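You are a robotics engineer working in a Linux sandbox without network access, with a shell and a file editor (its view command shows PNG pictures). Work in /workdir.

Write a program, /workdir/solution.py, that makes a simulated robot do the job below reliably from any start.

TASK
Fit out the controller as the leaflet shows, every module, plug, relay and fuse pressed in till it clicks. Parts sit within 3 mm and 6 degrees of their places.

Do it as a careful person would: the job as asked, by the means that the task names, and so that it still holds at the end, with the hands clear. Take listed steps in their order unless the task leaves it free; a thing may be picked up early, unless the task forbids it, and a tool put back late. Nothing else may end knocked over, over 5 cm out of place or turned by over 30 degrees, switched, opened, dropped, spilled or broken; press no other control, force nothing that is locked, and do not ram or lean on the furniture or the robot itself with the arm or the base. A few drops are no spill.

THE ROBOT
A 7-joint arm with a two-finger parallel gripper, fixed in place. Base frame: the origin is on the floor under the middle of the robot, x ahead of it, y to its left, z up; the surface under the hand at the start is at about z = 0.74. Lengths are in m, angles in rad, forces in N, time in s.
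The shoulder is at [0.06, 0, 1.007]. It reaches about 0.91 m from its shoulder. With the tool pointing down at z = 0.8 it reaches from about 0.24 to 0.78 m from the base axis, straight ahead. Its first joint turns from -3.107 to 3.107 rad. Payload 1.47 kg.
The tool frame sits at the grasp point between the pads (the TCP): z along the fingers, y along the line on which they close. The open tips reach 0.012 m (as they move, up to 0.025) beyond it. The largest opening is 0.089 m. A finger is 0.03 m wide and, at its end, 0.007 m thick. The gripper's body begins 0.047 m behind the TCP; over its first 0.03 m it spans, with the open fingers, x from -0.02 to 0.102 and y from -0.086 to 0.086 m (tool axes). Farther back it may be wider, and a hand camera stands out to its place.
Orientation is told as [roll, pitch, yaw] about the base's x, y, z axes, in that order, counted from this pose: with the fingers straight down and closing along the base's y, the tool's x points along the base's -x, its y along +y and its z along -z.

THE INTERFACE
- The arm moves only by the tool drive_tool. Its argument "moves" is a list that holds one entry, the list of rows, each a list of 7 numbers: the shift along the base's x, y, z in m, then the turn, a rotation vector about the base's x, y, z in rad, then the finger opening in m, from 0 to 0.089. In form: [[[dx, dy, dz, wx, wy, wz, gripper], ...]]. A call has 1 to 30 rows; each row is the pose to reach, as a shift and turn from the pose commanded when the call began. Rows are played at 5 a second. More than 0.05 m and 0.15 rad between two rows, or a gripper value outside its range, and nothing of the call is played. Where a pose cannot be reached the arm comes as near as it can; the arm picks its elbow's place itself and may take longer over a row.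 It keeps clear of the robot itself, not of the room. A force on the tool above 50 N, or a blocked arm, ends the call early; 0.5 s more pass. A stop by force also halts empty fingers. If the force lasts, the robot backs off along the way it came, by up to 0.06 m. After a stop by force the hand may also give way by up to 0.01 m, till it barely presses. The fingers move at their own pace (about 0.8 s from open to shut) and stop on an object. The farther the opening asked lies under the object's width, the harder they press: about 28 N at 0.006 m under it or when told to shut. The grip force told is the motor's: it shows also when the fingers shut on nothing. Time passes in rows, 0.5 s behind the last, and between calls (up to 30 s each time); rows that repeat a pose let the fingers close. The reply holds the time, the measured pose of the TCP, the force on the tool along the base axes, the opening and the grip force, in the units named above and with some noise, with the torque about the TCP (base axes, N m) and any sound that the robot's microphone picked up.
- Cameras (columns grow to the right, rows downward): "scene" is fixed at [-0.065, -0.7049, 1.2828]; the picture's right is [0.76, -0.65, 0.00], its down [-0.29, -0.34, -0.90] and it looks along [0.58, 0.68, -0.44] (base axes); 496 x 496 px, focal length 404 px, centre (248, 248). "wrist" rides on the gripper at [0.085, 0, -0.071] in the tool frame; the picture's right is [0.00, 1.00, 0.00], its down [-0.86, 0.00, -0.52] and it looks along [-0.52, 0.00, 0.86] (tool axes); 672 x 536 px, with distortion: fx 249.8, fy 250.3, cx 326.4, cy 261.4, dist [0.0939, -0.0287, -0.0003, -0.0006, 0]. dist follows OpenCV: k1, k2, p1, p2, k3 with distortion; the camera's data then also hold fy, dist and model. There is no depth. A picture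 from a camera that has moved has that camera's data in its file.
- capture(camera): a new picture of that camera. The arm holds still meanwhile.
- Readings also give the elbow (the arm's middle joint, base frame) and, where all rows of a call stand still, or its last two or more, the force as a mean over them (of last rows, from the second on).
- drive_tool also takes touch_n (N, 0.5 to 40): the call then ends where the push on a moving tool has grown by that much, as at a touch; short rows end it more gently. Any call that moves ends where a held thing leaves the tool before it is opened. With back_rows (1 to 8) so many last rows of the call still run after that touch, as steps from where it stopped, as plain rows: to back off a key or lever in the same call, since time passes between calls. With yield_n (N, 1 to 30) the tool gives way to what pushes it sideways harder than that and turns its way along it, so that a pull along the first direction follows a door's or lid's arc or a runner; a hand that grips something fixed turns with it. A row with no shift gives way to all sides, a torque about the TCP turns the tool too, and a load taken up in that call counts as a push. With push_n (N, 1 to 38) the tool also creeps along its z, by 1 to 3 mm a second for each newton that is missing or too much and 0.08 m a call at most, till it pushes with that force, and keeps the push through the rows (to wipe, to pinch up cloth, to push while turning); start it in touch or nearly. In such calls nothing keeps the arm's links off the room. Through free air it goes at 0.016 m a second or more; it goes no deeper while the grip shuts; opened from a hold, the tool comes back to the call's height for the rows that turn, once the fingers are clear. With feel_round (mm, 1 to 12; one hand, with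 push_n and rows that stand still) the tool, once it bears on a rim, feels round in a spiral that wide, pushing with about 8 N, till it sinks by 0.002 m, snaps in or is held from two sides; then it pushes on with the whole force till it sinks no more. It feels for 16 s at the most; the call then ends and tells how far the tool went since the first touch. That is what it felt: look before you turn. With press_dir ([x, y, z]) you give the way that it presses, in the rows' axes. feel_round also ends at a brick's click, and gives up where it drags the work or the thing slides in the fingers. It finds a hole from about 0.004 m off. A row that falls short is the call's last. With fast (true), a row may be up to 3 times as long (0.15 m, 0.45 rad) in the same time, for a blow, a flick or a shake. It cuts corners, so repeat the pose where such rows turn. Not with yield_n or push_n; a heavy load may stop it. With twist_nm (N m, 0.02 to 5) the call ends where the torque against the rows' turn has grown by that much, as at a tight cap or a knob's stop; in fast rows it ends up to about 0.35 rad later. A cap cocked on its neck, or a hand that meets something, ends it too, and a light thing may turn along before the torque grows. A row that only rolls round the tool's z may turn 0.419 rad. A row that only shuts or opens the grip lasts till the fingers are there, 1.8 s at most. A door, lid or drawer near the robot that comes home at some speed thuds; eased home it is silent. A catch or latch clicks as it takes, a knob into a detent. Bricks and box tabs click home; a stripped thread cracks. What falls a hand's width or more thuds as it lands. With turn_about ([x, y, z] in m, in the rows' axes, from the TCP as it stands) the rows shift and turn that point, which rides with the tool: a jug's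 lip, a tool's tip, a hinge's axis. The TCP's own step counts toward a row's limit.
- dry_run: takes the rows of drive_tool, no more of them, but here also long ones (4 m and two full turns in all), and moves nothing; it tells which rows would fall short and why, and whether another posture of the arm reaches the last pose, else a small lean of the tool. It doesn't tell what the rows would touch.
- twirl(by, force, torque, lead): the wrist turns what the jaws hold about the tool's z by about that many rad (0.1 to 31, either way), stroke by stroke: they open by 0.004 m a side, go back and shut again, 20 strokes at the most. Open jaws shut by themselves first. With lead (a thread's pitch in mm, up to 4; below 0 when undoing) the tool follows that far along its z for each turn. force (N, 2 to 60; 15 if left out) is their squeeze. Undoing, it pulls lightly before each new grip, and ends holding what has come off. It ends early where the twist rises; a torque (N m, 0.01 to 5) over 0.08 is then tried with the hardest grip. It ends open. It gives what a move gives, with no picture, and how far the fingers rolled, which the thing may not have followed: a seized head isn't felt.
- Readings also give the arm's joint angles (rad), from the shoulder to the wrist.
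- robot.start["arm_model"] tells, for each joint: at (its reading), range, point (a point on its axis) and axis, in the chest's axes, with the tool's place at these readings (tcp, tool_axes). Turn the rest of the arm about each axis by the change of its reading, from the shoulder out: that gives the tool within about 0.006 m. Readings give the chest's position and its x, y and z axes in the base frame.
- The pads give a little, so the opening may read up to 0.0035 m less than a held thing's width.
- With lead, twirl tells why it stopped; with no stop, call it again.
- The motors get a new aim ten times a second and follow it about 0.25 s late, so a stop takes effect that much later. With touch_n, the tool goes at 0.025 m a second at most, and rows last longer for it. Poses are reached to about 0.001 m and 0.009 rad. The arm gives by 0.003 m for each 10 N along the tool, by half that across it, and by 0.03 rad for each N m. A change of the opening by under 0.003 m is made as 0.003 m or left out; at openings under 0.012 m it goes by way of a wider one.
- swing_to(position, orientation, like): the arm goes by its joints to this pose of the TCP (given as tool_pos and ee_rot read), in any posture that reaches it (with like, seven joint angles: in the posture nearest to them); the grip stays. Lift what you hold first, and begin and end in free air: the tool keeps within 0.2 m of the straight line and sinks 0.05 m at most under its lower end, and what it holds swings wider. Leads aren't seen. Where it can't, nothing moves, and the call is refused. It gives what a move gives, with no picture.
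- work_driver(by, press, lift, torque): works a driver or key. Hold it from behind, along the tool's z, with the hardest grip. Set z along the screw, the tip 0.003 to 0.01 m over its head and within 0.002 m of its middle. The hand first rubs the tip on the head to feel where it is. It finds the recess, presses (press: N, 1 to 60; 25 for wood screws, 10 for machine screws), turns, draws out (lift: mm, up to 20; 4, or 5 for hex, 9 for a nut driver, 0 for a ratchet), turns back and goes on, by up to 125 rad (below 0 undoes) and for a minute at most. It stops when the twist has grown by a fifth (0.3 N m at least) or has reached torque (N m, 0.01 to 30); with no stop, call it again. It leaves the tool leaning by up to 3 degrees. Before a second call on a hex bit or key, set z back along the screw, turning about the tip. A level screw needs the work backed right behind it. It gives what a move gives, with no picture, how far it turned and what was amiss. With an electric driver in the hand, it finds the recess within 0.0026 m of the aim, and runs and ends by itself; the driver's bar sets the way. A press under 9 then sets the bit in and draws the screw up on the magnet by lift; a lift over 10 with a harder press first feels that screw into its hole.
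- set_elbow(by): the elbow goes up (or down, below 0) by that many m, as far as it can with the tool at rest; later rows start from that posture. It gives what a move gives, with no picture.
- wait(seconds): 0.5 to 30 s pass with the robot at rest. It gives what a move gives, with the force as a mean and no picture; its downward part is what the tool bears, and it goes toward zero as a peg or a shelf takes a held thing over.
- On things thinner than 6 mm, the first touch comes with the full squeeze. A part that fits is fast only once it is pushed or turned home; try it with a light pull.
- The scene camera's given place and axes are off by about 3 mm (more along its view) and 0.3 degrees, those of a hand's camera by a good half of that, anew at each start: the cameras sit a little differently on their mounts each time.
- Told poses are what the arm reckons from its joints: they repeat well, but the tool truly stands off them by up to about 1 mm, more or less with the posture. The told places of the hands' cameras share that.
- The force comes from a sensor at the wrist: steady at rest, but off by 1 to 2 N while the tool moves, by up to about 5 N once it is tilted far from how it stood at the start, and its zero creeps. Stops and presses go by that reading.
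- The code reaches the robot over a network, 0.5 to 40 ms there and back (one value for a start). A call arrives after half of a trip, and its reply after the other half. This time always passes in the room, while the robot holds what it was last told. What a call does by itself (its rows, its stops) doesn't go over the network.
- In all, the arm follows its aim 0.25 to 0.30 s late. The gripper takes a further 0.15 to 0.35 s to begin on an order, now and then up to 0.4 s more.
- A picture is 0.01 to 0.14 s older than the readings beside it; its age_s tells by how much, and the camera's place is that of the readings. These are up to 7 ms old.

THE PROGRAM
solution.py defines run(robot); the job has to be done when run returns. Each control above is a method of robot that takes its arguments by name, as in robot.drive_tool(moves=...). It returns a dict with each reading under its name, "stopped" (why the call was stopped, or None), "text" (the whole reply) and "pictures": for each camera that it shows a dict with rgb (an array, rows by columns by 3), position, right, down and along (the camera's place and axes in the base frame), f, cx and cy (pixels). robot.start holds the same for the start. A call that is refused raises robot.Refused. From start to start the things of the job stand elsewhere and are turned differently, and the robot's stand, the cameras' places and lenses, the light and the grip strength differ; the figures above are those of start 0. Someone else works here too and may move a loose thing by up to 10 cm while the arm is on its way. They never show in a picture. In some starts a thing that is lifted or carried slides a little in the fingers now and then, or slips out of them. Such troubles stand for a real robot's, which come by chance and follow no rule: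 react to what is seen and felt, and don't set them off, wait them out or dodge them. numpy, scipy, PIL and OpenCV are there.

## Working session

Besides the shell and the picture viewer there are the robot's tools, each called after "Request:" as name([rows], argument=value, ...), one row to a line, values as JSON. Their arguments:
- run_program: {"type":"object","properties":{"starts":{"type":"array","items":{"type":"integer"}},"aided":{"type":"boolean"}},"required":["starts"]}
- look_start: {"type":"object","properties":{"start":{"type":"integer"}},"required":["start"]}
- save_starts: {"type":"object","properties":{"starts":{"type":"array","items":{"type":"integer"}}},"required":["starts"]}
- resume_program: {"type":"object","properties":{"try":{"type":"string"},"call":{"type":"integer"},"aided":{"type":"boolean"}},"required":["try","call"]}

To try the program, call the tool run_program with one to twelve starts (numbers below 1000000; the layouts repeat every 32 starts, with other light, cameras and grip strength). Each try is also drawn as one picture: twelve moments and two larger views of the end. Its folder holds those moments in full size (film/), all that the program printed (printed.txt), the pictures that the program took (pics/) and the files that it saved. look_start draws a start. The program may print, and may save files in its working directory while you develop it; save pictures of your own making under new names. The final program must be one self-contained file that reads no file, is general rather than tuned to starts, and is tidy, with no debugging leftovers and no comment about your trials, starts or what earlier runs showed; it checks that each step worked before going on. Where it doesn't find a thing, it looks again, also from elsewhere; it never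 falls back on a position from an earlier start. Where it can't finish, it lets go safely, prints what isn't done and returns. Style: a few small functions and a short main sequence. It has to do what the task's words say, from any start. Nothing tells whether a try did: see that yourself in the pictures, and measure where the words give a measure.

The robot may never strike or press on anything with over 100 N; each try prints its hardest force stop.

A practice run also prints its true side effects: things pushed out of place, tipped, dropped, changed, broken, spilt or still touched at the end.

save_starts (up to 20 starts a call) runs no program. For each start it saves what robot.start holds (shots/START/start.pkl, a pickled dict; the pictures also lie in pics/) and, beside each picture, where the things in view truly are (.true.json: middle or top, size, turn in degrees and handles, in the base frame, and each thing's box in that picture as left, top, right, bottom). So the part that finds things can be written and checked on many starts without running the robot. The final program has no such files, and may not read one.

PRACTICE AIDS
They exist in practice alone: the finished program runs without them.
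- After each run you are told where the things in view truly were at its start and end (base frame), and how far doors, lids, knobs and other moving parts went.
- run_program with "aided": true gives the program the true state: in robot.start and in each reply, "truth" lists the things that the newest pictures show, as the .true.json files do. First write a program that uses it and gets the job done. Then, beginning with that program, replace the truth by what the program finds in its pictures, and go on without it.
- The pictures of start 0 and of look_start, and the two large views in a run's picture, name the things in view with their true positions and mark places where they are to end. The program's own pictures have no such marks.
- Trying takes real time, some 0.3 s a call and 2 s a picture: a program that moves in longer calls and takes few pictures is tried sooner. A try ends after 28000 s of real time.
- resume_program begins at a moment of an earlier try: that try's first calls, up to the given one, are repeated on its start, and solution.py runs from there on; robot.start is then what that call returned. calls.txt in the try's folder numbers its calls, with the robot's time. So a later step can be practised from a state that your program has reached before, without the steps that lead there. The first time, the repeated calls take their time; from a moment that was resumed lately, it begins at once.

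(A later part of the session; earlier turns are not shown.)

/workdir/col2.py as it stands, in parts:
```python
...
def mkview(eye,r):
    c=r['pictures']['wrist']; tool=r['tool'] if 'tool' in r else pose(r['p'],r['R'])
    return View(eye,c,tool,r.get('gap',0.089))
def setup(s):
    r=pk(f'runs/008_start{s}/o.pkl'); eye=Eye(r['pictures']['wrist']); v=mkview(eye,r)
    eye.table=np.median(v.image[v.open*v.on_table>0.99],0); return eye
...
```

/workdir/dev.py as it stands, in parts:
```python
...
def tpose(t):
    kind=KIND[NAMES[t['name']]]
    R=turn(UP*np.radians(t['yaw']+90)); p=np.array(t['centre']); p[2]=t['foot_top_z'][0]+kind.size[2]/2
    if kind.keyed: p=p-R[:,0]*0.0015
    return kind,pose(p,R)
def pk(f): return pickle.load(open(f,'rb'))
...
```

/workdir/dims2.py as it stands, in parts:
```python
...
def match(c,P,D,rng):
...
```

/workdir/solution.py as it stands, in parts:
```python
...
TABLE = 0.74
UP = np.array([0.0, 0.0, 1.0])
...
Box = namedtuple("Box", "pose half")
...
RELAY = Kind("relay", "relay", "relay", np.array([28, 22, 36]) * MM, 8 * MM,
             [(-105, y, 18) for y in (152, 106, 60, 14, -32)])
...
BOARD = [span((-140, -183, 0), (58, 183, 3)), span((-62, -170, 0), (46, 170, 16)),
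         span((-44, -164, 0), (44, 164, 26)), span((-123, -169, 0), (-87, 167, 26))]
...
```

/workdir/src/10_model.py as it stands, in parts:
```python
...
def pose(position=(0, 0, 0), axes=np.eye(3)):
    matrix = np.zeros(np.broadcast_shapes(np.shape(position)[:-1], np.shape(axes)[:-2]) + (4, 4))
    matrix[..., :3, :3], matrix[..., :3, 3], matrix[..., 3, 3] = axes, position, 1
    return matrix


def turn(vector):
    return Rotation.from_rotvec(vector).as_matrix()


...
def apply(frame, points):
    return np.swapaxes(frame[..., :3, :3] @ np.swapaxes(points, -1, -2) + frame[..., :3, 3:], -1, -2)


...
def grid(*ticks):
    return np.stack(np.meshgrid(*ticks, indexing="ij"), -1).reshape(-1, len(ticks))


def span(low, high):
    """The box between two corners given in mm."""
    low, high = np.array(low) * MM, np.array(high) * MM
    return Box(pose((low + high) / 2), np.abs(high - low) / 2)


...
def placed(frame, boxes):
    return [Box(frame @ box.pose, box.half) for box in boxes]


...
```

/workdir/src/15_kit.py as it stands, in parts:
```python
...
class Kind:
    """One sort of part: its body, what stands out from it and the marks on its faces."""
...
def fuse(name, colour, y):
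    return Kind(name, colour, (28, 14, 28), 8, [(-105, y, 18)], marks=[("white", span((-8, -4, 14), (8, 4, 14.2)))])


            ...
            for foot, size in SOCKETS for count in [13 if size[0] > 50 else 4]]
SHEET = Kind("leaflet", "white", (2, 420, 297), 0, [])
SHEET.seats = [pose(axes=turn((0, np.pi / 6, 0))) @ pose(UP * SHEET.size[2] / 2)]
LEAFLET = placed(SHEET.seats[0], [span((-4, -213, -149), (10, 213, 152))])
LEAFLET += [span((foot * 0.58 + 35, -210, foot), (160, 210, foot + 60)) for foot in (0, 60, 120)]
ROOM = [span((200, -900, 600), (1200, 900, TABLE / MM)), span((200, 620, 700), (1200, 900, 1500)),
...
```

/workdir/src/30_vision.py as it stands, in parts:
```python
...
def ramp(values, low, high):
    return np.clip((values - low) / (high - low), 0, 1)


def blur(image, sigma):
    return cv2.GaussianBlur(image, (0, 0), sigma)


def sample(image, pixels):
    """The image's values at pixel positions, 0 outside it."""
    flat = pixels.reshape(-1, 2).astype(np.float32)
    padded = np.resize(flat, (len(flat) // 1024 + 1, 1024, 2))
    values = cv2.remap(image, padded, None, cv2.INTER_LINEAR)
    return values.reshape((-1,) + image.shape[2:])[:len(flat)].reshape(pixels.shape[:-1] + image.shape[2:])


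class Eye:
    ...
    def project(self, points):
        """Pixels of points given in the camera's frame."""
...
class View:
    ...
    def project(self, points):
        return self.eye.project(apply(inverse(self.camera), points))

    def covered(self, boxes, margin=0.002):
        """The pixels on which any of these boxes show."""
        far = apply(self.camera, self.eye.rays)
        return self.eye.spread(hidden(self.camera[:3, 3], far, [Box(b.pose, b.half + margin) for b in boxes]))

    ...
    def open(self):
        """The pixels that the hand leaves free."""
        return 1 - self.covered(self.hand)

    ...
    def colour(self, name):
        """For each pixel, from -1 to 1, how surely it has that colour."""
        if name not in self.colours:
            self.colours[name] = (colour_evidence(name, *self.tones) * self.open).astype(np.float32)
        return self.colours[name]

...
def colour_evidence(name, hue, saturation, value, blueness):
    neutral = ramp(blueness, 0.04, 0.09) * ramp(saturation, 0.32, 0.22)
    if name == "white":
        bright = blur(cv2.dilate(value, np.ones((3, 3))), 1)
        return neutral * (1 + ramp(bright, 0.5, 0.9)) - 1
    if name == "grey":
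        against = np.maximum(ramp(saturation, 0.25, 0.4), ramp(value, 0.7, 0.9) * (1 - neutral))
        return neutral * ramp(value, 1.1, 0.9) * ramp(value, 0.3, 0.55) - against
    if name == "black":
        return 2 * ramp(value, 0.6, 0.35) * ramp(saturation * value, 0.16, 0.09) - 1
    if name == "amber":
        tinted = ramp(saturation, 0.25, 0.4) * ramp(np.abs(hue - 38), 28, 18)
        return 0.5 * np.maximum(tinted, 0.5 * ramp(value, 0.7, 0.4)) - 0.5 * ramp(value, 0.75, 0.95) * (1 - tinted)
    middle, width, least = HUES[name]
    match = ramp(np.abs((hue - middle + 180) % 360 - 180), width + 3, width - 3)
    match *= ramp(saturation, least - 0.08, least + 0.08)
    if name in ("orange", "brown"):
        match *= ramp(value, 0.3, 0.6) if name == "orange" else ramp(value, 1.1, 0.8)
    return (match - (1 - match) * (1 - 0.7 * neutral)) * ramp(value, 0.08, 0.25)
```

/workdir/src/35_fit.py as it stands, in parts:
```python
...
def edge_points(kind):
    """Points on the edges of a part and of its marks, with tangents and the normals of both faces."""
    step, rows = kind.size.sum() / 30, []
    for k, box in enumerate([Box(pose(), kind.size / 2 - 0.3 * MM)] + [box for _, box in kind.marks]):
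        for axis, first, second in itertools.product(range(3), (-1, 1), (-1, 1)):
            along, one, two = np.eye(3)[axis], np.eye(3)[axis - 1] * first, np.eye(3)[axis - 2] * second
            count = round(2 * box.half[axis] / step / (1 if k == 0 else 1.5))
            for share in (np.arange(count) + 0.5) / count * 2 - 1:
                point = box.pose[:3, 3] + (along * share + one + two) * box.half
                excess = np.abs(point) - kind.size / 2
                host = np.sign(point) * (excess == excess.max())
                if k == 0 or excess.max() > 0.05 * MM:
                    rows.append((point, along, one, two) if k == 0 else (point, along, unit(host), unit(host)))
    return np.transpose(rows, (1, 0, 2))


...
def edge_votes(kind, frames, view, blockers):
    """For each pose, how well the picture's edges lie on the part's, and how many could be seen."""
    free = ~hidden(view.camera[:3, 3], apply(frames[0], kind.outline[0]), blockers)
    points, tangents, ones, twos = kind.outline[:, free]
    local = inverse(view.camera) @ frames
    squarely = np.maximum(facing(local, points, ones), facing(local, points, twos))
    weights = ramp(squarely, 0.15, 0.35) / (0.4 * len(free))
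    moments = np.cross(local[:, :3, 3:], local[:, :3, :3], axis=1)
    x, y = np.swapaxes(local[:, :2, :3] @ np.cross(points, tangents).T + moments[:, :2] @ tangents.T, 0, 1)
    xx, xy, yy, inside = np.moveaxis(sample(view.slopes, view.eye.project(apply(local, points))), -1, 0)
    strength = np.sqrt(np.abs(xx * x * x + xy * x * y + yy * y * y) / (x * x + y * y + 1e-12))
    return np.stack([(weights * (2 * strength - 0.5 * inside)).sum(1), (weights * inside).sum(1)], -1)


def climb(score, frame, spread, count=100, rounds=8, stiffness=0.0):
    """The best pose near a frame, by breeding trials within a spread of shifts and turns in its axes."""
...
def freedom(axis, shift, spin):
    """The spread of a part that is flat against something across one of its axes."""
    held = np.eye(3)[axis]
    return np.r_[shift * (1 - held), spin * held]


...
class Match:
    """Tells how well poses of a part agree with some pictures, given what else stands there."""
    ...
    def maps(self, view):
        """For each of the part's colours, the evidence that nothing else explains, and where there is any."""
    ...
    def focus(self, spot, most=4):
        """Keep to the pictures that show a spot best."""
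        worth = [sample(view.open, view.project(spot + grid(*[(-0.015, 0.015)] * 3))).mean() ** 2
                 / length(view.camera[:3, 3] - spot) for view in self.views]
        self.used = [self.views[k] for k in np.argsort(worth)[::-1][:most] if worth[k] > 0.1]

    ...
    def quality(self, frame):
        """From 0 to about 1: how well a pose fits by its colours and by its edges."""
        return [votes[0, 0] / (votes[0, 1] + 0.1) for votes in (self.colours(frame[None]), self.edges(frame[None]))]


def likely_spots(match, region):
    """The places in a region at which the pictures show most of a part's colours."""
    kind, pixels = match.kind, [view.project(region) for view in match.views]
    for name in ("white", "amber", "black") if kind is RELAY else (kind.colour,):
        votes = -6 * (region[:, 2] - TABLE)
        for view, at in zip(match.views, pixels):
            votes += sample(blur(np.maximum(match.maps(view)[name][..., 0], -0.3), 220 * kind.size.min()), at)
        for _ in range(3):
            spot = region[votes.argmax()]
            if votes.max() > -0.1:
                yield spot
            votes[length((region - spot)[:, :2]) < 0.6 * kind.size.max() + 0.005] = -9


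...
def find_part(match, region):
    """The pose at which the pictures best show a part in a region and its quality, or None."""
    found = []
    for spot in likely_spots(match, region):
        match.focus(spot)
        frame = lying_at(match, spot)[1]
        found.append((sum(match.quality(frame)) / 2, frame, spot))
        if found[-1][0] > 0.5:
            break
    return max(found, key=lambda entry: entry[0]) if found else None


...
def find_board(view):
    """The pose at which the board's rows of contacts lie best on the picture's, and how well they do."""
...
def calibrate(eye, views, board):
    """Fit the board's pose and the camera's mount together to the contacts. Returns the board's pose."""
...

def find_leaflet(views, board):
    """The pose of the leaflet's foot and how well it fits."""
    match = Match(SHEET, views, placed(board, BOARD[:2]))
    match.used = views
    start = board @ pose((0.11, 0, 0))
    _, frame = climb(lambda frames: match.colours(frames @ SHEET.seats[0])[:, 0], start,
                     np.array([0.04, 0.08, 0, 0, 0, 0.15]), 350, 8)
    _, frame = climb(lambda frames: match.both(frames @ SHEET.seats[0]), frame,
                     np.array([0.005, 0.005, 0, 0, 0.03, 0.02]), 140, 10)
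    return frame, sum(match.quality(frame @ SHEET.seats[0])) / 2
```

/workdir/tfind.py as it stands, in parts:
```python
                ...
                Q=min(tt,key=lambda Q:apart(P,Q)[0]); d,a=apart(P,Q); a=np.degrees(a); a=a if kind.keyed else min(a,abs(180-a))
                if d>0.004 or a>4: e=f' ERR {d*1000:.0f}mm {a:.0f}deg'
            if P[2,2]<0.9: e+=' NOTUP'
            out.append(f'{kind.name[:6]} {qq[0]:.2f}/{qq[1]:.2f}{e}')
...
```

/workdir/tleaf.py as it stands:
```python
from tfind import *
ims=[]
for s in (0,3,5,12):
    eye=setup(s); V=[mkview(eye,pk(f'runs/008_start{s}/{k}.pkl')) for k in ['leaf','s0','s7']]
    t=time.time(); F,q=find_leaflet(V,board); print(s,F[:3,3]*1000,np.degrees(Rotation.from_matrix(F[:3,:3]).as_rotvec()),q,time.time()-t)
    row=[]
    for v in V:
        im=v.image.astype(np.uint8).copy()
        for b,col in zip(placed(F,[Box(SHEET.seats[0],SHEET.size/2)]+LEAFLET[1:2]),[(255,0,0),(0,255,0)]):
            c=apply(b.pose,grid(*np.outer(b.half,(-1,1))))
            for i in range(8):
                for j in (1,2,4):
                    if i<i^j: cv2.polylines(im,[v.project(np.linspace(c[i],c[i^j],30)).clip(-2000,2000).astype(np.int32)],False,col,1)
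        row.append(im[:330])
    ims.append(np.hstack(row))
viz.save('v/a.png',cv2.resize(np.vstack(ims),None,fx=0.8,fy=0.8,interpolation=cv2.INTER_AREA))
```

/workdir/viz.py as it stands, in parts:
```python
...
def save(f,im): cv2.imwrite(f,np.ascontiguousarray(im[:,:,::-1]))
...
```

View /workdir/v/a.png

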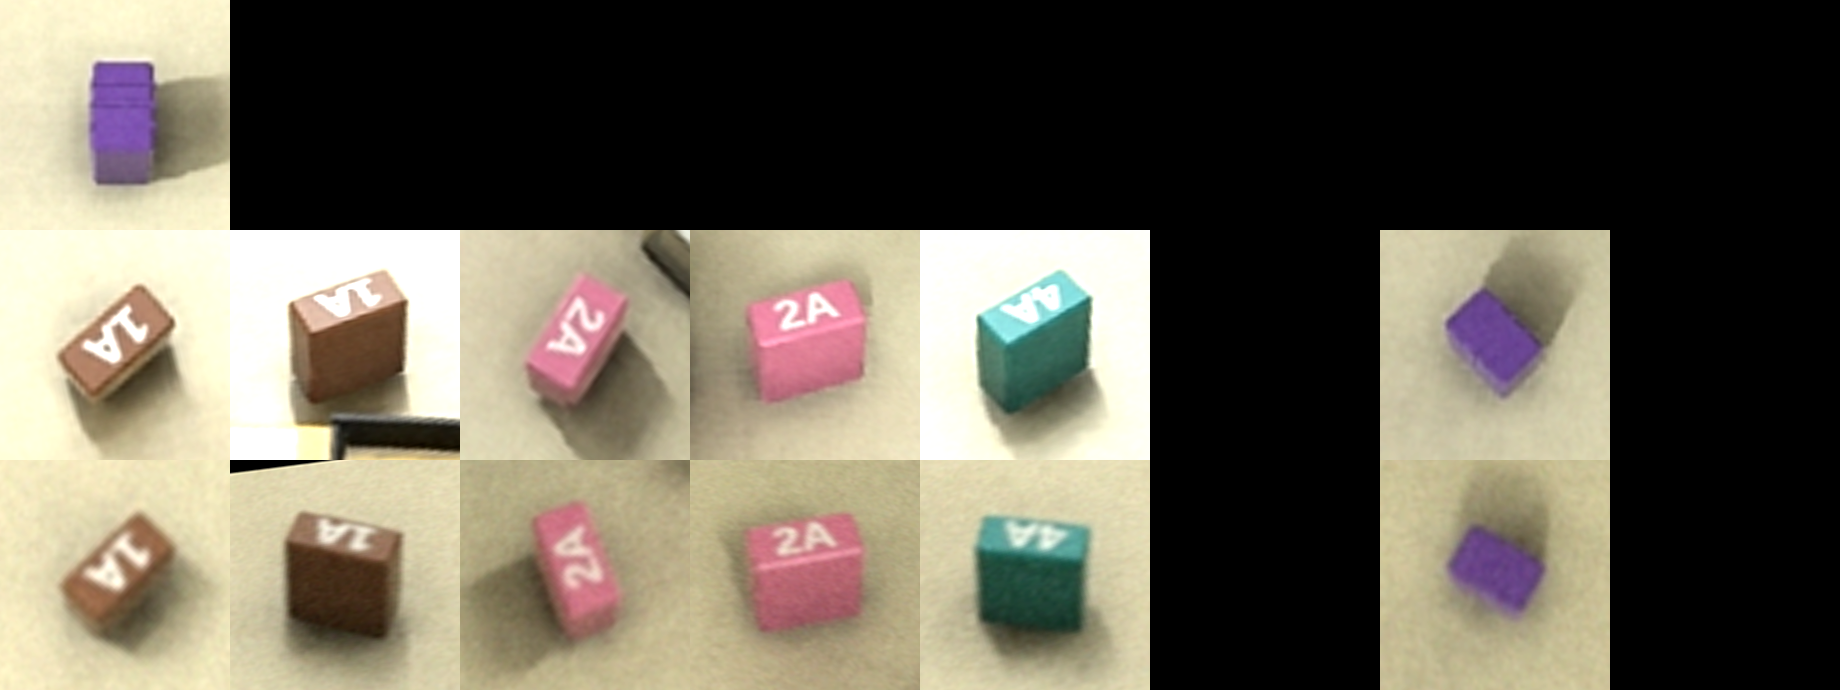

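```bash
cd /workdir && cat > t1.py <<'E'
from tfind import *
rows=[]
for s in (8,12,3,0):
    eye=setup(s); R=[pk(f'runs/008_start{s}/{k}.pkl') for k in ['o']+[f's{i}' for i in range(8)]]; V=[mkview(eye,r) for r in R]
    T=[P for k,P in [tpose(t) for t in R[-1]['truth']] if k is RELAY]; row=[]
    for P in T:
        m=Match(RELAY,V,[],placed(board,BOARD)); m.focus(P[:3,3]); print(s,P[:2,3],len(m.used),np.round(m.quality(P),2))
        for v in (m.used*2)[:2]:
            u=v.project(P[None,:3,3])[0]; c=lambda im:cv2.resize(cv2.getRectSubPix(im.astype(np.float32),(64,64),tuple(map(float,u))),None,fx=3,fy=3)
            e=np.dstack([v.colour(n)*127+127 for n in ('amber','white','black')])
            row.append(np.vstack([c(v.image),c(e)]))
    rows.append(np.hstack((row+[row[0]*0]*8)[:8]))
viz.save('v/a.png',np.vstack(rows).astype(np.uint8))
E
python3 t1.py
```

```text
8 [0.45 0.34] 4 [0.38 0.49]
8 [ 0.47 -0.27] 4 [0.46 0.64]
8 [0.47 0.18] 4 [0.42 0.6 ]
8 [ 0.4  -0.24] 3 [0.46 0.61]
12 [0.45 0.26] 4 [0.35 0.27]
12 [ 0.41 -0.18] 4 [0.35 0.34]
12 [0.64 0.29] 4 [0.39 0.45]
12 [ 0.39 -0.26] 4 [0.31 0.  ]
3 [0.41 0.34] 4 [0.29 0.37]
3 [ 0.47 -0.18] 4 [0.39 0.53]
3 [0.42 0.24] 4 [0.21 0.45]
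3 [ 0.47 -0.33] 4 [0.35 0.39]
0 [0.44 0.34] 4 [0.46 0.46]
0 [ 0.38 -0.24] 4 [0.34 0.42]
0 [0.43 0.24] 4 [0.32 0.47]
0 [ 0.4  -0.34] 4 [0.36 0.4 ]
```

View /workdir/v/a.png

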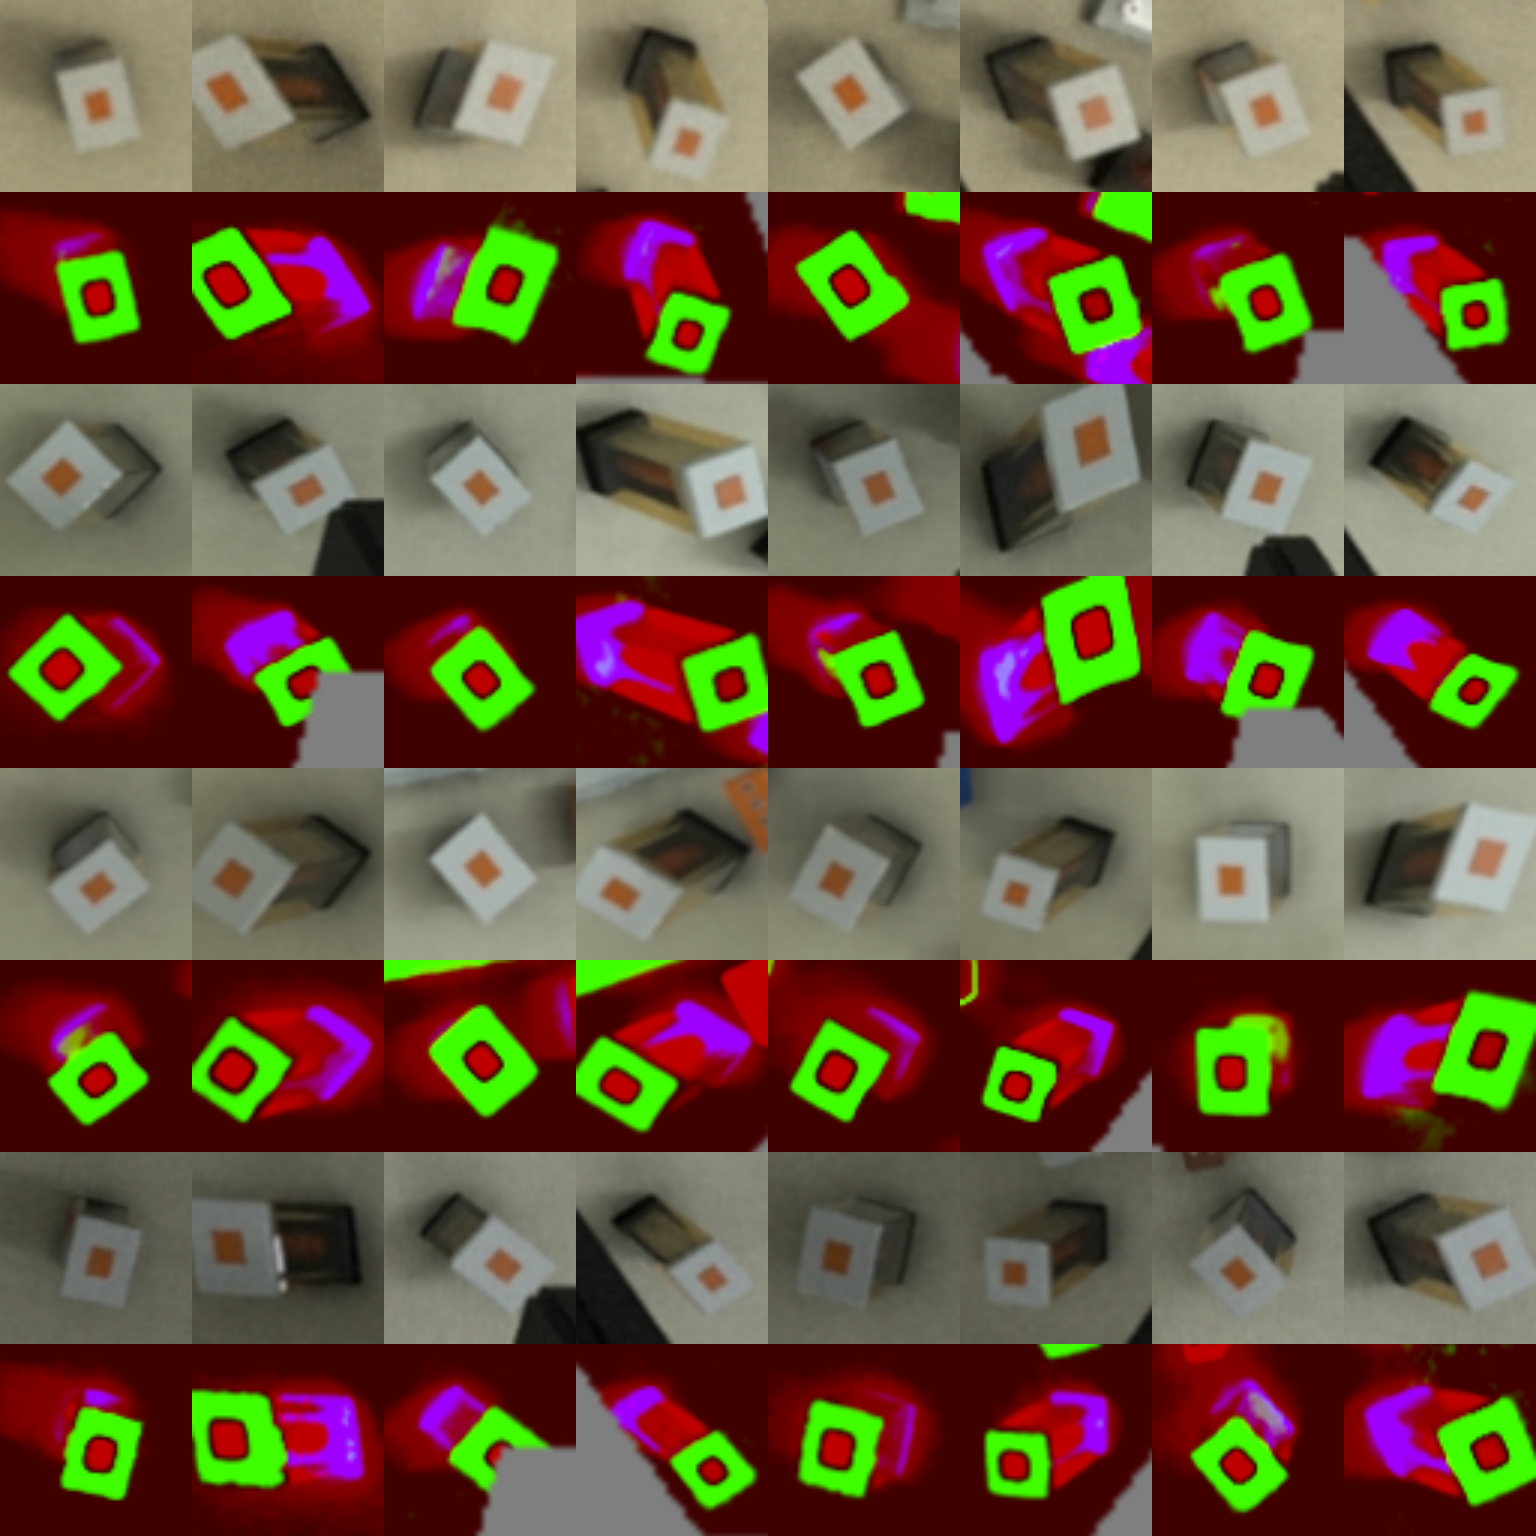

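```bash
cd /workdir && cat >> tfind.py <<'E'
E
cat > t1.py <<'E'
from tfind import *
rows=[]
for s in (8,2,3):
    eye=setup(s); R=[pk(f'runs/008_start{s}/{k}.pkl') for k in ['o']+[f's{i}' for i in range(8)]]; V=[mkview(eye,r) for r in R]
    board=calibrate(eye,[mkview(eye,pk(f'runs/008_start{s}/b{k}.pkl')) for k in range(8)],find_board(V[0])[1]); F,ql=find_leaflet([mkview(eye,pk(f'runs/008_start{s}/leaf.pkl')),V[1],V[8]],board); leaf=placed(F,LEAFLET)
    T=[tpose(t) for t in R[-1]['truth']]
    m=Match(RELAY,V,[b for k,P in T if k is not RELAY for b in placed(P,k.bulk)],placed(board,BOARD),leaf)
    xs,ys=np.arange(0.28,0.95,0.006),np.arange(-0.6,0.6,0.006); region=grid(xs,ys,TABLE+np.array([0.012,0.03,0.05])); row=[]
    for name in ('white','amber','black'):
        votes=sum(sample(blur(np.maximum(m.maps(v)[name][...,0],-0.3),220*RELAY.size.min()),v.project(region)) for v in V).reshape(len(xs),len(ys),3).max(2)
        im=cv2.applyColorMap(np.clip(votes*60+128,0,255).astype(np.uint8),cv2.COLORMAP_JET)[::-1,::-1,::-1]; im=cv2.resize(im,None,fx=3,fy=3,interpolation=0)
        for k,P in T:
            if k is RELAY: cv2.circle(im,(int((ys[-1]-P[1,3])/0.002),int((xs[-1]-P[0,3])/0.002)),12,(0,0,0),1)
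        row.append(im)
    rows.append(np.hstack(row))
viz.save('v/a.png',np.vstack(rows).astype(np.uint8))
E
python3 t1.py
```

```text
(no output)
```

View /workdir/v/a.png

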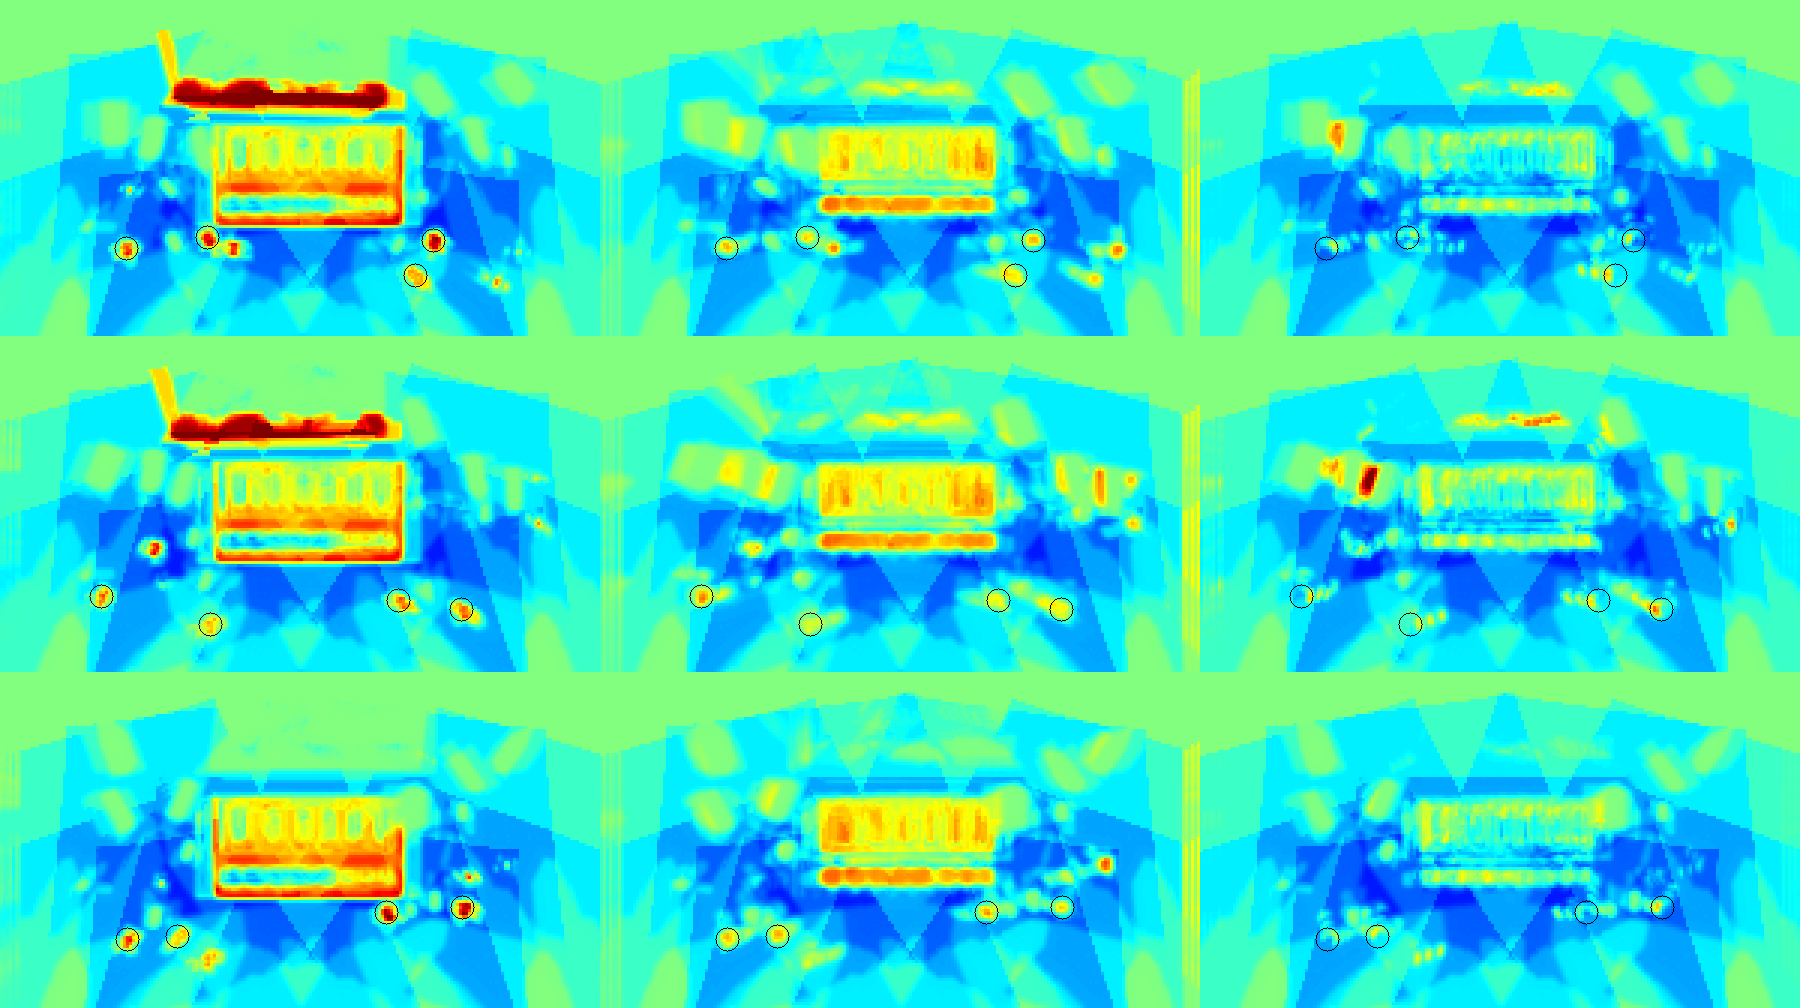

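```bash
cd /workdir && sed -i 's/for s in (0,3,5,12)/for s in (2,8,6,12)/' tleaf.py && python3 tleaf.py
```

```text
2 [805.48  32.63 740.  ] [-0.01  2.53  0.  ] 0.5124516866295663 0.31643128395080566
8 [798.89  30.31 740.  ] [ 0.04  2.86 -1.69] 0.5290180781884875 0.30257320404052734
6 [ 772.27 -112.28  740.  ] [ 0.01 -1.16  1.27] 0.765507178708827 0.29392099380493164
12 [785.94 -26.87 740.  ] [-0.01  0.46  1.57] 0.7112621683954095 0.29360461235046387
```

View /workdir/v/a.png

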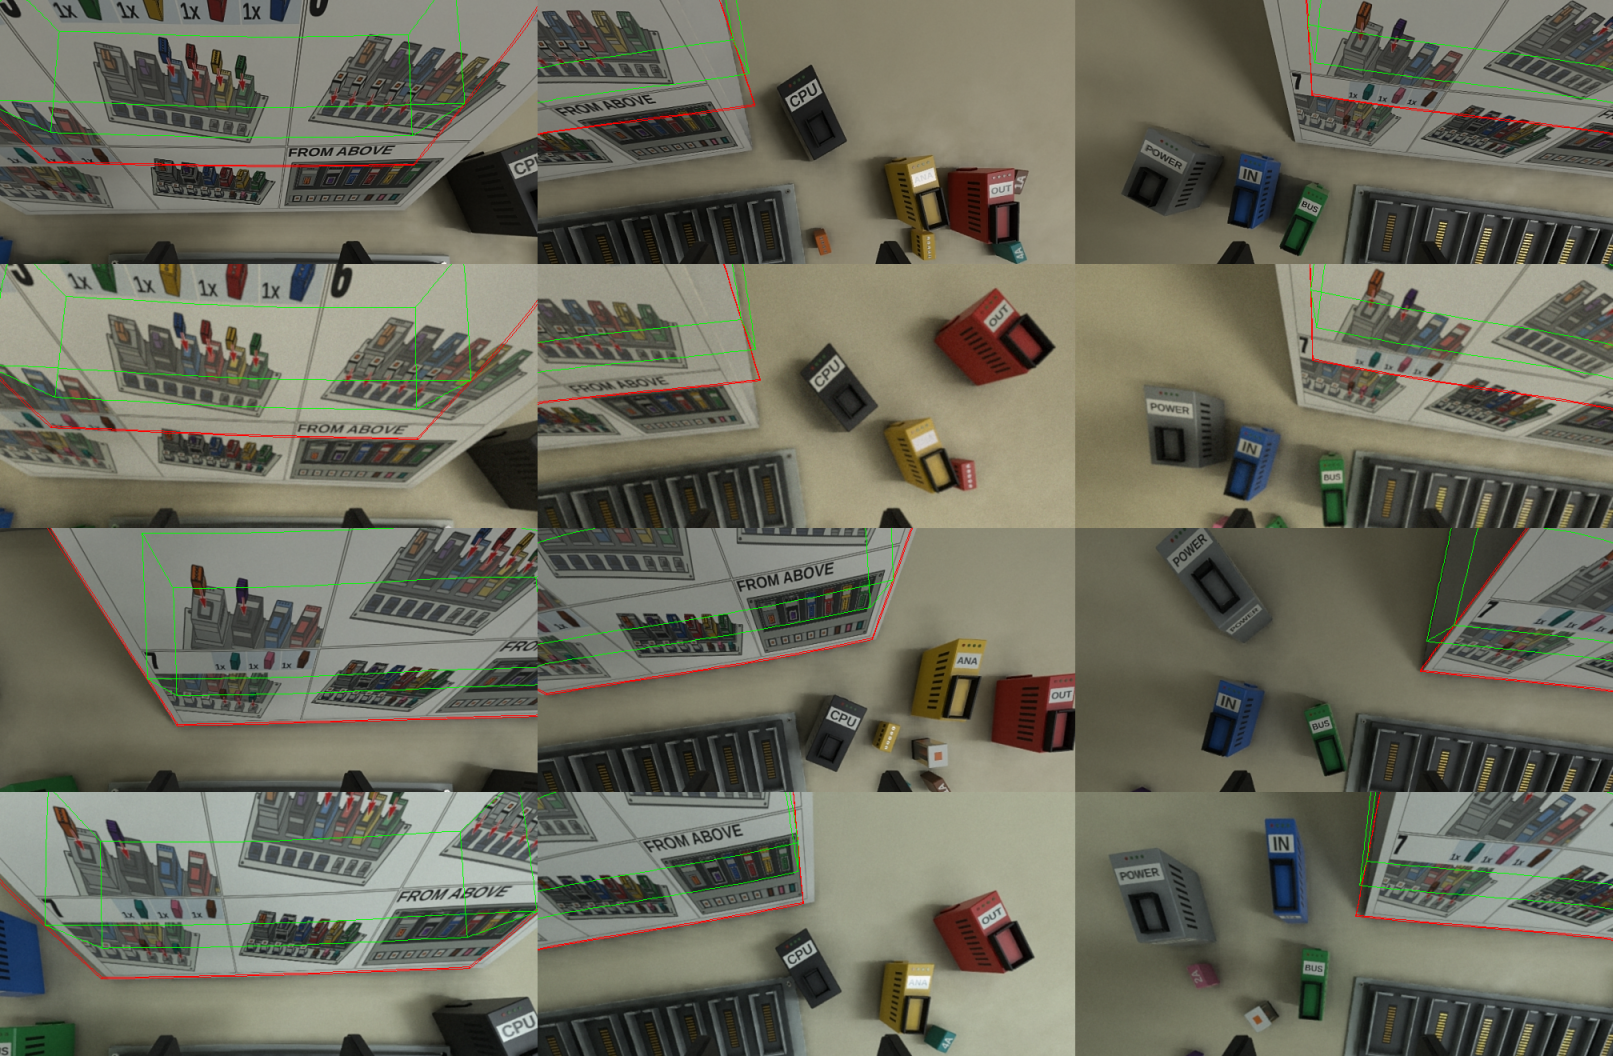

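```bash
cd /workdir && python3 - <<'E'
s=open('src/30_vision.py').read()
s=s.replace('''    if name == "grey":''','''    if name == "paper":
        return 2 * ramp(np.abs(blueness), 0.03, 0.08) - 1
    if name == "print":
        pale = np.log(value * (1 - saturation) + 0.05)
        return 1.5 * blur(ramp(cv2.morphologyEx(pale, cv2.MORPH_TOPHAT, np.ones((9, 9))), 0.15, 0.4), 2) - 0.2
    if name == "grey":''')
open('src/30_vision.py','w').write(s)
s=open('src/15_kit.py').read()
s=s.replace('Kind("leaflet", "white"','Kind("leaflet", "paper"').replace('marks=[("white", span((-8, -4, 14), (8, 4, 14.2)))]','marks=[("print", span((-8, -4, 14), (8, 4, 14.2)))]')
open('src/15_kit.py','w').write(s)
s=open('src/35_fit.py').read()
s=s.replace('''    """Points on the edges of a part and of its marks, with tangents and the normals of both faces."""''','''    """Points on the edges of a part and of its marks, with tangents and the normals of the faces that meet."""''')
s=s.replace('''    weights = ramp(squarely, 0.15, 0.35) / (0.4 * len(free))
''','''    weights = ramp(squarely, 0.15, 0.35) / (0.4 * len(free))
    expected = np.where((ones == twos).all(1), 0.25, 0.5)
''').replace("(2 * strength - 0.5 * inside)","(2 * strength - expected * inside)")
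s=s.replace('''        votes = -6 * (region[:, 2] - TABLE)
        for view, at in zip(match.views, pixels):
            votes += sample(blur(np.maximum(match.maps(view)[name][..., 0], -0.3), 220 * kind.size.min()), at)
        for _ in range(3):
            spot = region[votes.argmax()]
            if votes.max() > -0.1:
''','''        evidence, count = sum(sample(blur(np.maximum(match.maps(view)[name], -0.3), 220 * kind.size.min()), at)
                              for view, at in zip(match.views, pixels)).T
        votes = evidence / (count + 1) - (region[:, 2] - TABLE)
        for _ in range(3):
            spot = region[votes.argmax()]
            if votes.max() > 0:
''')
open('src/35_fit.py','w').write(s)
E
sed -i 's/for s in (2,8,6,12)/for s in (0,1,2,3,5,6,8,12)/' tleaf.py && python3 tleaf.py
(python3 tfind.py 0 1 2 3 > /tmp/a.txt & python3 tfind.py 5 6 8 12 > /tmp/b.txt; wait); cat /tmp/a.txt /tmp/b.txt
```

```text
0 [ 770.35 -102.13  740.  ] [ 0.01 -1.62  1.25] 0.7705915152277361 0.30417871475219727
1 [778.33   8.17 740.  ] [ 0.05  1.24 -3.68] 0.6784142944280299 0.31278491020202637
2 [751.    39.24 740.  ] [-0.07  9.18  1.01] 0.7007922071322893 0.29154253005981445
3 [757.73 -22.77 740.  ] [0.05 3.62 0.32] 0.7480183873032709 0.27367615699768066
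5 [754.08 -69.2  740.  ] [-0.01 -0.49 -1.52] 0.7235942910068205 0.27178049087524414
6 [794.53 -48.11 740.  ] [ 0.09  4.79 -3.36] 0.5108003952452842 0.2956583499908447
8 [749.4  46.3 740. ] [ 0.03  0.84 -1.61] 0.5762331450987039 0.286754846572876
12 [785.97 -26.09 740.  ] [ 0.   -0.33  1.61] 0.8079718884103757 0.28762364387512207
0 28s power  0.73/0.55 | proces 0.55/0.56 | input  0.67/0.69 | output 0.68/0.53 | analog 0.71/0.61 | bus mo 0.35/0.63 | supply 0.47/0.67 | memory 0.79/0.32 | blue p 0.84/0.73 | red pl 0.78/0.80 | yellow 0.90/0.67 | green  0.81/0.66 | relay 0.54/0.17 ERR 208mm 50deg NOTUP | relay 0.45/0.66 | relay 0.37/0.07 ERR 502mm 6deg NOTUP | relay 0.24/0.08 ERR 413mm 70deg | relay 0.39/0.01 ERR 439mm 10deg | 1 A fu 0.45/0.65 | 2 A fu 0.54/0.42 | 4 A fu 0.58/0.61
1 23s power  0.64/0.49 | proces 0.57/0.65 | input  0.61/0.81 | output 0.73/0.75 | analog 0.67/0.74 | bus mo 0.65/0.73 | supply 0.45/0.71 | memory 0.74/0.40 | blue p 0.76/0.80 | red pl 0.70/0.79 | yellow 0.84/0.85 | green  0.79/0.68 | relay 0.57/0.82 ERR 165mm 2deg | relay 0.52/0.89 | relay 0.48/0.72 | relay 0.35/0.68 | relay 0.50/0.14 ERR 264mm 7deg NOTUP | 1 A fu 0.52/0.54 | 2 A fu 0.57/0.51 | 4 A fu 0.49/0.71
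2 19s power  0.60/0.68 | proces 0.71/0.71 | input  0.63/0.72 | output 0.65/0.71 | analog 0.74/0.64 | bus mo 0.70/0.81 | supply 0.49/0.71 | memory 0.76/0.45 | blue p 0.68/0.78 | red pl 0.73/0.74 | yellow 0.85/0.71 | green  0.75/0.72 | relay 0.52/0.69 | relay 0.56/0.80 | relay 0.51/0.76 | relay 0.51/0.77 ERR 143mm 11deg | relay 0.53/0.73 | 1 A fu 0.34/0.46 NOTUP | 2 A fu 0.41/0.56 | 4 A fu 0.52/0.65
3 20s power  0.76/0.53 | proces 0.62/0.60 | input  0.77/0.75 | output 0.73/0.53 | analog 0.77/0.69 | bus mo 0.74/0.82 | supply 0.32/0.66 | memory 0.72/0.42 | blue p 0.69/0.72 | red pl 0.77/0.62 | yellow 0.77/0.74 | green  0.75/0.73 | relay 0.47/0.79 | relay 0.46/0.65 | relay 0.41/0.66 | relay 0.38/0.56 ERR 76mm 20deg | relay 0.10/0.35 ERR 214mm 37deg NOTUP | 1 A fu 0.43/0.60 | 2 A fu 0.47/0.57 | 4 A fu 0.60/0.61
5 22s power  0.79/0.84 | proces 0.53/0.69 | input  0.78/0.78 | output 0.72/0.74 | analog 0.78/0.75 | bus mo 0.76/0.75 | supply 0.60/0.73 | memory 0.72/0.44 | blue p 0.69/0.81 | red pl 0.81/0.82 | yellow 0.80/0.88 | green  0.79/0.76 | relay 0.47/0.73 | relay 0.50/0.83 | relay 0.70/0.17 ERR 134mm 0deg NOTUP | relay 0.36/0.26 ERR 103mm 15deg NOTUP | relay 0.26/0.23 ERR 124mm 0deg NOTUP | 1 A fu 0.51/0.72 | 2 A fu 0.57/0.59 | 4 A fu 0.50/0.78
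6 22s power  0.58/0.60 | proces 0.55/0.70 | input  0.70/0.63 | output 0.69/0.73 | analog 0.72/0.80 | bus mo 0.76/0.67 | supply 0.43/0.75 | memory 0.73/0.39 | blue p 0.71/0.67 | red pl 0.70/0.83 | yellow 0.85/0.69 | green  0.69/0.69 | relay 0.45/0.67 | relay 0.48/0.68 ERR 98mm 18deg | relay 0.48/0.62 | relay 0.53/0.72 | relay 0.44/0.72 | 1 A fu 0.49/0.60 | 2 A fu 0.54/0.53 | 4 A fu 0.66/0.68
8 19s power  0.67/0.70 | proces 0.64/0.64 | input  0.68/0.71 | output 0.69/0.73 | analog 0.80/0.68 | bus mo 0.75/0.69 | supply 0.45/0.73 | memory 0.65/0.39 | blue p 0.64/0.68 | red pl 0.71/0.77 | yellow 0.87/0.68 | green  0.78/0.66 | relay 0.50/0.66 ERR 54mm 47deg | relay 0.49/0.74 | relay 0.48/0.77 | relay 0.44/0.71 | relay 0.46/0.69 | 1 A fu 0.31/0.65 | 2 A fu 0.48/0.47 | 4 A fu 0.38/0.67
12 20s power  0.77/0.71 | proces 0.67/0.58 | input  0.72/0.73 | output 0.73/0.63 | analog 0.82/0.69 | bus mo 0.80/0.73 | supply 0.60/0.60 | memory 0.72/0.41 | blue p 0.75/0.80 | red pl 0.79/0.84 | yellow 0.81/0.74 | green  0.70/0.73 | relay 0.54/0.70 ERR 112mm 23deg | relay 0.51/0.79 | relay 0.53/0.86 | relay 0.43/0.80 | relay 0.49/0.76 | 1 A fu 0.47/0.63 | 2 A fu 0.55/0.49 | 4 A fu 0.35/0.64
```

```bash
cd /workdir && python3 - <<'E'
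s=open('src/15_kit.py').read()
a=s.index('SHEET = Kind'); b=s.index('LEAFLET += ')
s=s[:a]+'''LEAN = pose(axes=turn((0, np.pi / 6, 0)))
LEAFLET = placed(LEAN, [span((-4, -214, 0), (10, 214, 300))])
'''+s[b:]
open('src/15_kit.py','w').write(s)
s=open('src/35_fit.py').read()
a=s.index('def find_leaflet')
s=s[:a]+'''def find_leaflet(views, board):
    """The pose of the leaflet's foot at which its rim parts paper from table best, and how well it does."""
    rim = np.vstack([grid([0], np.linspace(-0.2, 0.2, 24), [0]), grid([0], (-0.21, 0.21), np.linspace(0.01, 0.1, 8))])
    inward = np.where(rim[:, 2:] == 0, UP, -np.sign(rim) * (0, 1, 0))
    masks = [view.open * (1 - view.covered(placed(board, BOARD))) for view in views]
    maps = [np.dstack([view.colour("paper") * mask, mask]) for view, mask in zip(views, masks)]

    def contrast(frames, step):
        points = apply((frames @ LEAN)[:, None], np.stack([rim + inward * step, rim - inward * step]))
        seen = np.array([sample(image, view.project(points)) for view, image in zip(views, maps)])
        inner, outer = seen[:, :, 0], seen[:, :, 1]
        return (inner[..., 0] * outer[..., 1] - outer[..., 0] * inner[..., 1]).sum((0, 2)) / (2 * len(rim))

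    offsets = grid(np.arange(0.07, 0.26, 0.01), np.arange(-0.2, 0.2, 0.01), [0], np.arange(-3, 4) * 0.07)
    frames = board @ pose(offsets[:, :3], turn(offsets[:, 3:] * UP))
    frame = frames[np.argmax(contrast(frames, 0.012))]
    for step in (0.006, 0.003):
        value, frame = climb(lambda frames: contrast(frames, step), frame, freedom(2, step, 4 * step))
    return value, frame
'''
s=s.replace('''        found.append((sum(match.quality(frame)) / 2, frame, spot))
        if found[-1][0] > 0.5:''','''        found.append((np.sqrt(np.prod(np.maximum(match.quality(frame), 0))), frame, spot))
        if found[-1][0] > 0.5:''')
open('src/35_fit.py','w').write(s)
s=open('tleaf.py').read()
s=s.replace('F,q=find','q,F=find').replace('[Box(SHEET.seats[0],SHEET.size/2)]','placed(LEAN,[span((0,-210,0),(1,210,297))])').replace("V=[mkview(eye,pk(f'runs/008_start{s}/{k}.pkl')) for k in ['leaf','s0','s7']]","V=[mkview(eye,pk(f'runs/008_start{s}/{k}.pkl')) for k in ['leaf','s0','s7']]")
open('tleaf.py','w').write(s)
s=open('tfind.py').read()
s=s.replace('F,ql=find','ql,F=find').replace("e+=' NOTUP'","e+=f' NOTUP{P[:3,3]}'")
s=s.replace("if d>0.004 or a>4:","if (d>0.004 or a>4) and (kind is not RELAY or d<0.03 or q<0.5):")
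open('tfind.py','w').write(s)
E
python3 tleaf.py
(python3 tfind.py 0 1 2 3 > /tmp/a.txt & python3 tfind.py 5 6 8 12 > /tmp/b.txt; wait); cat /tmp/a.txt /tmp/b.txt
```

```text
0 [ 768.78 -102.1   740.  ] [0.  0.  1.1] 1.872758150100708 0.2132859230041504
1 [778.16  16.11 740.  ] [ 0.    0.   -3.61] 1.8253036737442017 0.18111586570739746
2 [749.49  46.32 740.  ] [0.   0.   0.86] 1.787595510482788 0.24591565132141113
3 [756.41 -35.33 740.  ] [0.   0.   0.04] 1.7629268169403076 0.18715143203735352
5 [752.38 -82.24 740.  ] [ 0.    0.   -1.45] 1.9444770812988281 0.1760413646697998
6 [ 770.22 -113.53  740.  ] [0.   0.   1.06] 1.9227182865142822 0.17727231979370117
8 [741.89  42.49 740.  ] [ 0.   0.  -2.1] 1.799607515335083 0.16380071640014648
12 [784.72 -34.24 740.  ] [0.   0.   1.44] 1.8685035705566406 0.1593947410583496
0 24s power  0.73/0.54 | proces 0.56/0.56 | input  0.67/0.69 | output 0.68/0.54 | analog 0.74/0.58 | bus mo 0.67/0.63 | supply 0.47/0.67 | memory 0.80/0.31 | blue p 0.84/0.73 | red pl 0.78/0.80 | yellow 0.90/0.67 | green  0.81/0.66 | relay 0.46/0.61 | relay 0.51/0.78 | relay 0.54/0.73 | relay 0.45/0.66 | relay 0.33/0.21 ERR 210mm 0deg NOTUP[0.65 0.32 0.76] | 1 A fu 0.45/0.64 | 2 A fu 0.54/0.40 | 4 A fu 0.57/0.60
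1 22s power  0.63/0.60 | proces 0.59/0.64 | input  0.60/0.82 | output 0.73/0.75 | analog 0.66/0.75 | bus mo 0.65/0.72 | supply 0.45/0.70 | memory 0.73/0.40 | blue p 0.76/0.80 | red pl 0.70/0.78 | yellow 0.84/0.83 | green  0.78/0.68 | relay 0.57/0.81 | relay 0.51/0.88 | relay 0.48/0.71 | relay 0.35/0.67 | relay 0.51/0.12 ERR 253mm 8deg NOTUP[0.65 0.22 0.75] | 1 A fu 0.52/0.55 | 2 A fu 0.57/0.51 | 4 A fu 0.49/0.70
2 17s power  0.60/0.68 | proces 0.73/0.70 | input  0.62/0.71 | output 0.65/0.75 | analog 0.72/0.71 | bus mo 0.70/0.79 | supply 0.49/0.71 | memory 0.76/0.45 | blue p 0.68/0.78 | red pl 0.73/0.74 | yellow 0.86/0.72 | green  0.75/0.71 | relay 0.52/0.70 | relay 0.56/0.81 | relay 0.51/0.77 | relay 0.51/0.77 | relay 0.53/0.72 | 1 A fu 0.33/0.46 NOTUP[ 0.67 -0.47  0.75] | 2 A fu 0.41/0.56 | 4 A fu 0.52/0.65
3 16s power  0.76/0.53 | proces 0.62/0.59 | input  0.77/0.75 | output 0.73/0.52 | analog 0.76/0.69 | bus mo 0.74/0.82 | supply 0.34/0.65 | memory 0.72/0.42 | blue p 0.70/0.72 | red pl 0.77/0.62 | yellow 0.77/0.74 | green  0.75/0.73 | relay 0.48/0.79 | relay 0.46/0.63 | relay 0.41/0.66 | relay 0.40/0.56 ERR 76mm 20deg | relay 0.11/0.50 ERR 231mm 23deg NOTUP[0.54 0.04 0.75] | 1 A fu 0.43/0.60 | 2 A fu 0.47/0.57 | 4 A fu 0.60/0.62
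5 18s power  0.79/0.84 | proces 0.53/0.70 | input  0.78/0.80 | output 0.72/0.74 | analog 0.77/0.76 | bus mo 0.76/0.75 | supply 0.60/0.73 | memory 0.72/0.44 | blue p 0.69/0.81 | red pl 0.81/0.82 | yellow 0.80/0.88 | green  0.78/0.76 | relay 0.57/0.83 | relay 0.51/0.81 | relay 0.51/0.86 | relay 0.48/0.81 | relay 0.46/0.73 | 1 A fu 0.51/0.72 | 2 A fu 0.57/0.59 | 4 A fu 0.50/0.78
6 19s power  0.59/0.53 | proces 0.55/0.68 | input  0.71/0.68 | output 0.69/0.73 | analog 0.78/0.64 ERR 4mm 1deg | bus mo 0.76/0.66 | supply 0.42/0.75 | memory 0.73/0.38 | blue p 0.71/0.65 | red pl 0.70/0.85 | yellow 0.85/0.68 | green  0.69/0.69 | relay 0.45/0.66 | relay 0.47/0.62 | relay 0.53/0.72 | relay 0.48/0.69 | relay 0.43/0.72 | 1 A fu 0.49/0.60 | 2 A fu 0.54/0.53 | 4 A fu 0.66/0.69
8 18s power  0.67/0.68 | proces 0.64/0.63 | input  0.68/0.71 | output 0.72/0.72 | analog 0.78/0.71 | bus mo 0.76/0.69 | supply 0.45/0.73 | memory 0.65/0.40 | blue p 0.64/0.68 | red pl 0.70/0.79 | yellow 0.87/0.68 | green  0.77/0.66 | relay 0.50/0.65 | relay 0.49/0.74 | relay 0.48/0.76 | relay 0.43/0.72 | relay 0.46/0.69 | 1 A fu 0.31/0.64 | 2 A fu 0.48/0.47 | 4 A fu 0.39/0.66
12 17s power  0.77/0.73 | proces 0.68/0.60 | input  0.72/0.73 | output 0.74/0.63 | analog 0.82/0.69 | bus mo 0.79/0.73 | supply 0.61/0.58 | memory 0.72/0.41 | blue p 0.76/0.80 | red pl 0.78/0.85 | yellow 0.81/0.74 | green  0.70/0.73 | relay 0.54/0.69 | relay 0.51/0.79 | relay 0.54/0.86 | relay 0.43/0.80 | relay 0.49/0.77 | 1 A fu 0.46/0.64 | 2 A fu 0.53/0.50 | 4 A fu 0.35/0.64
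```

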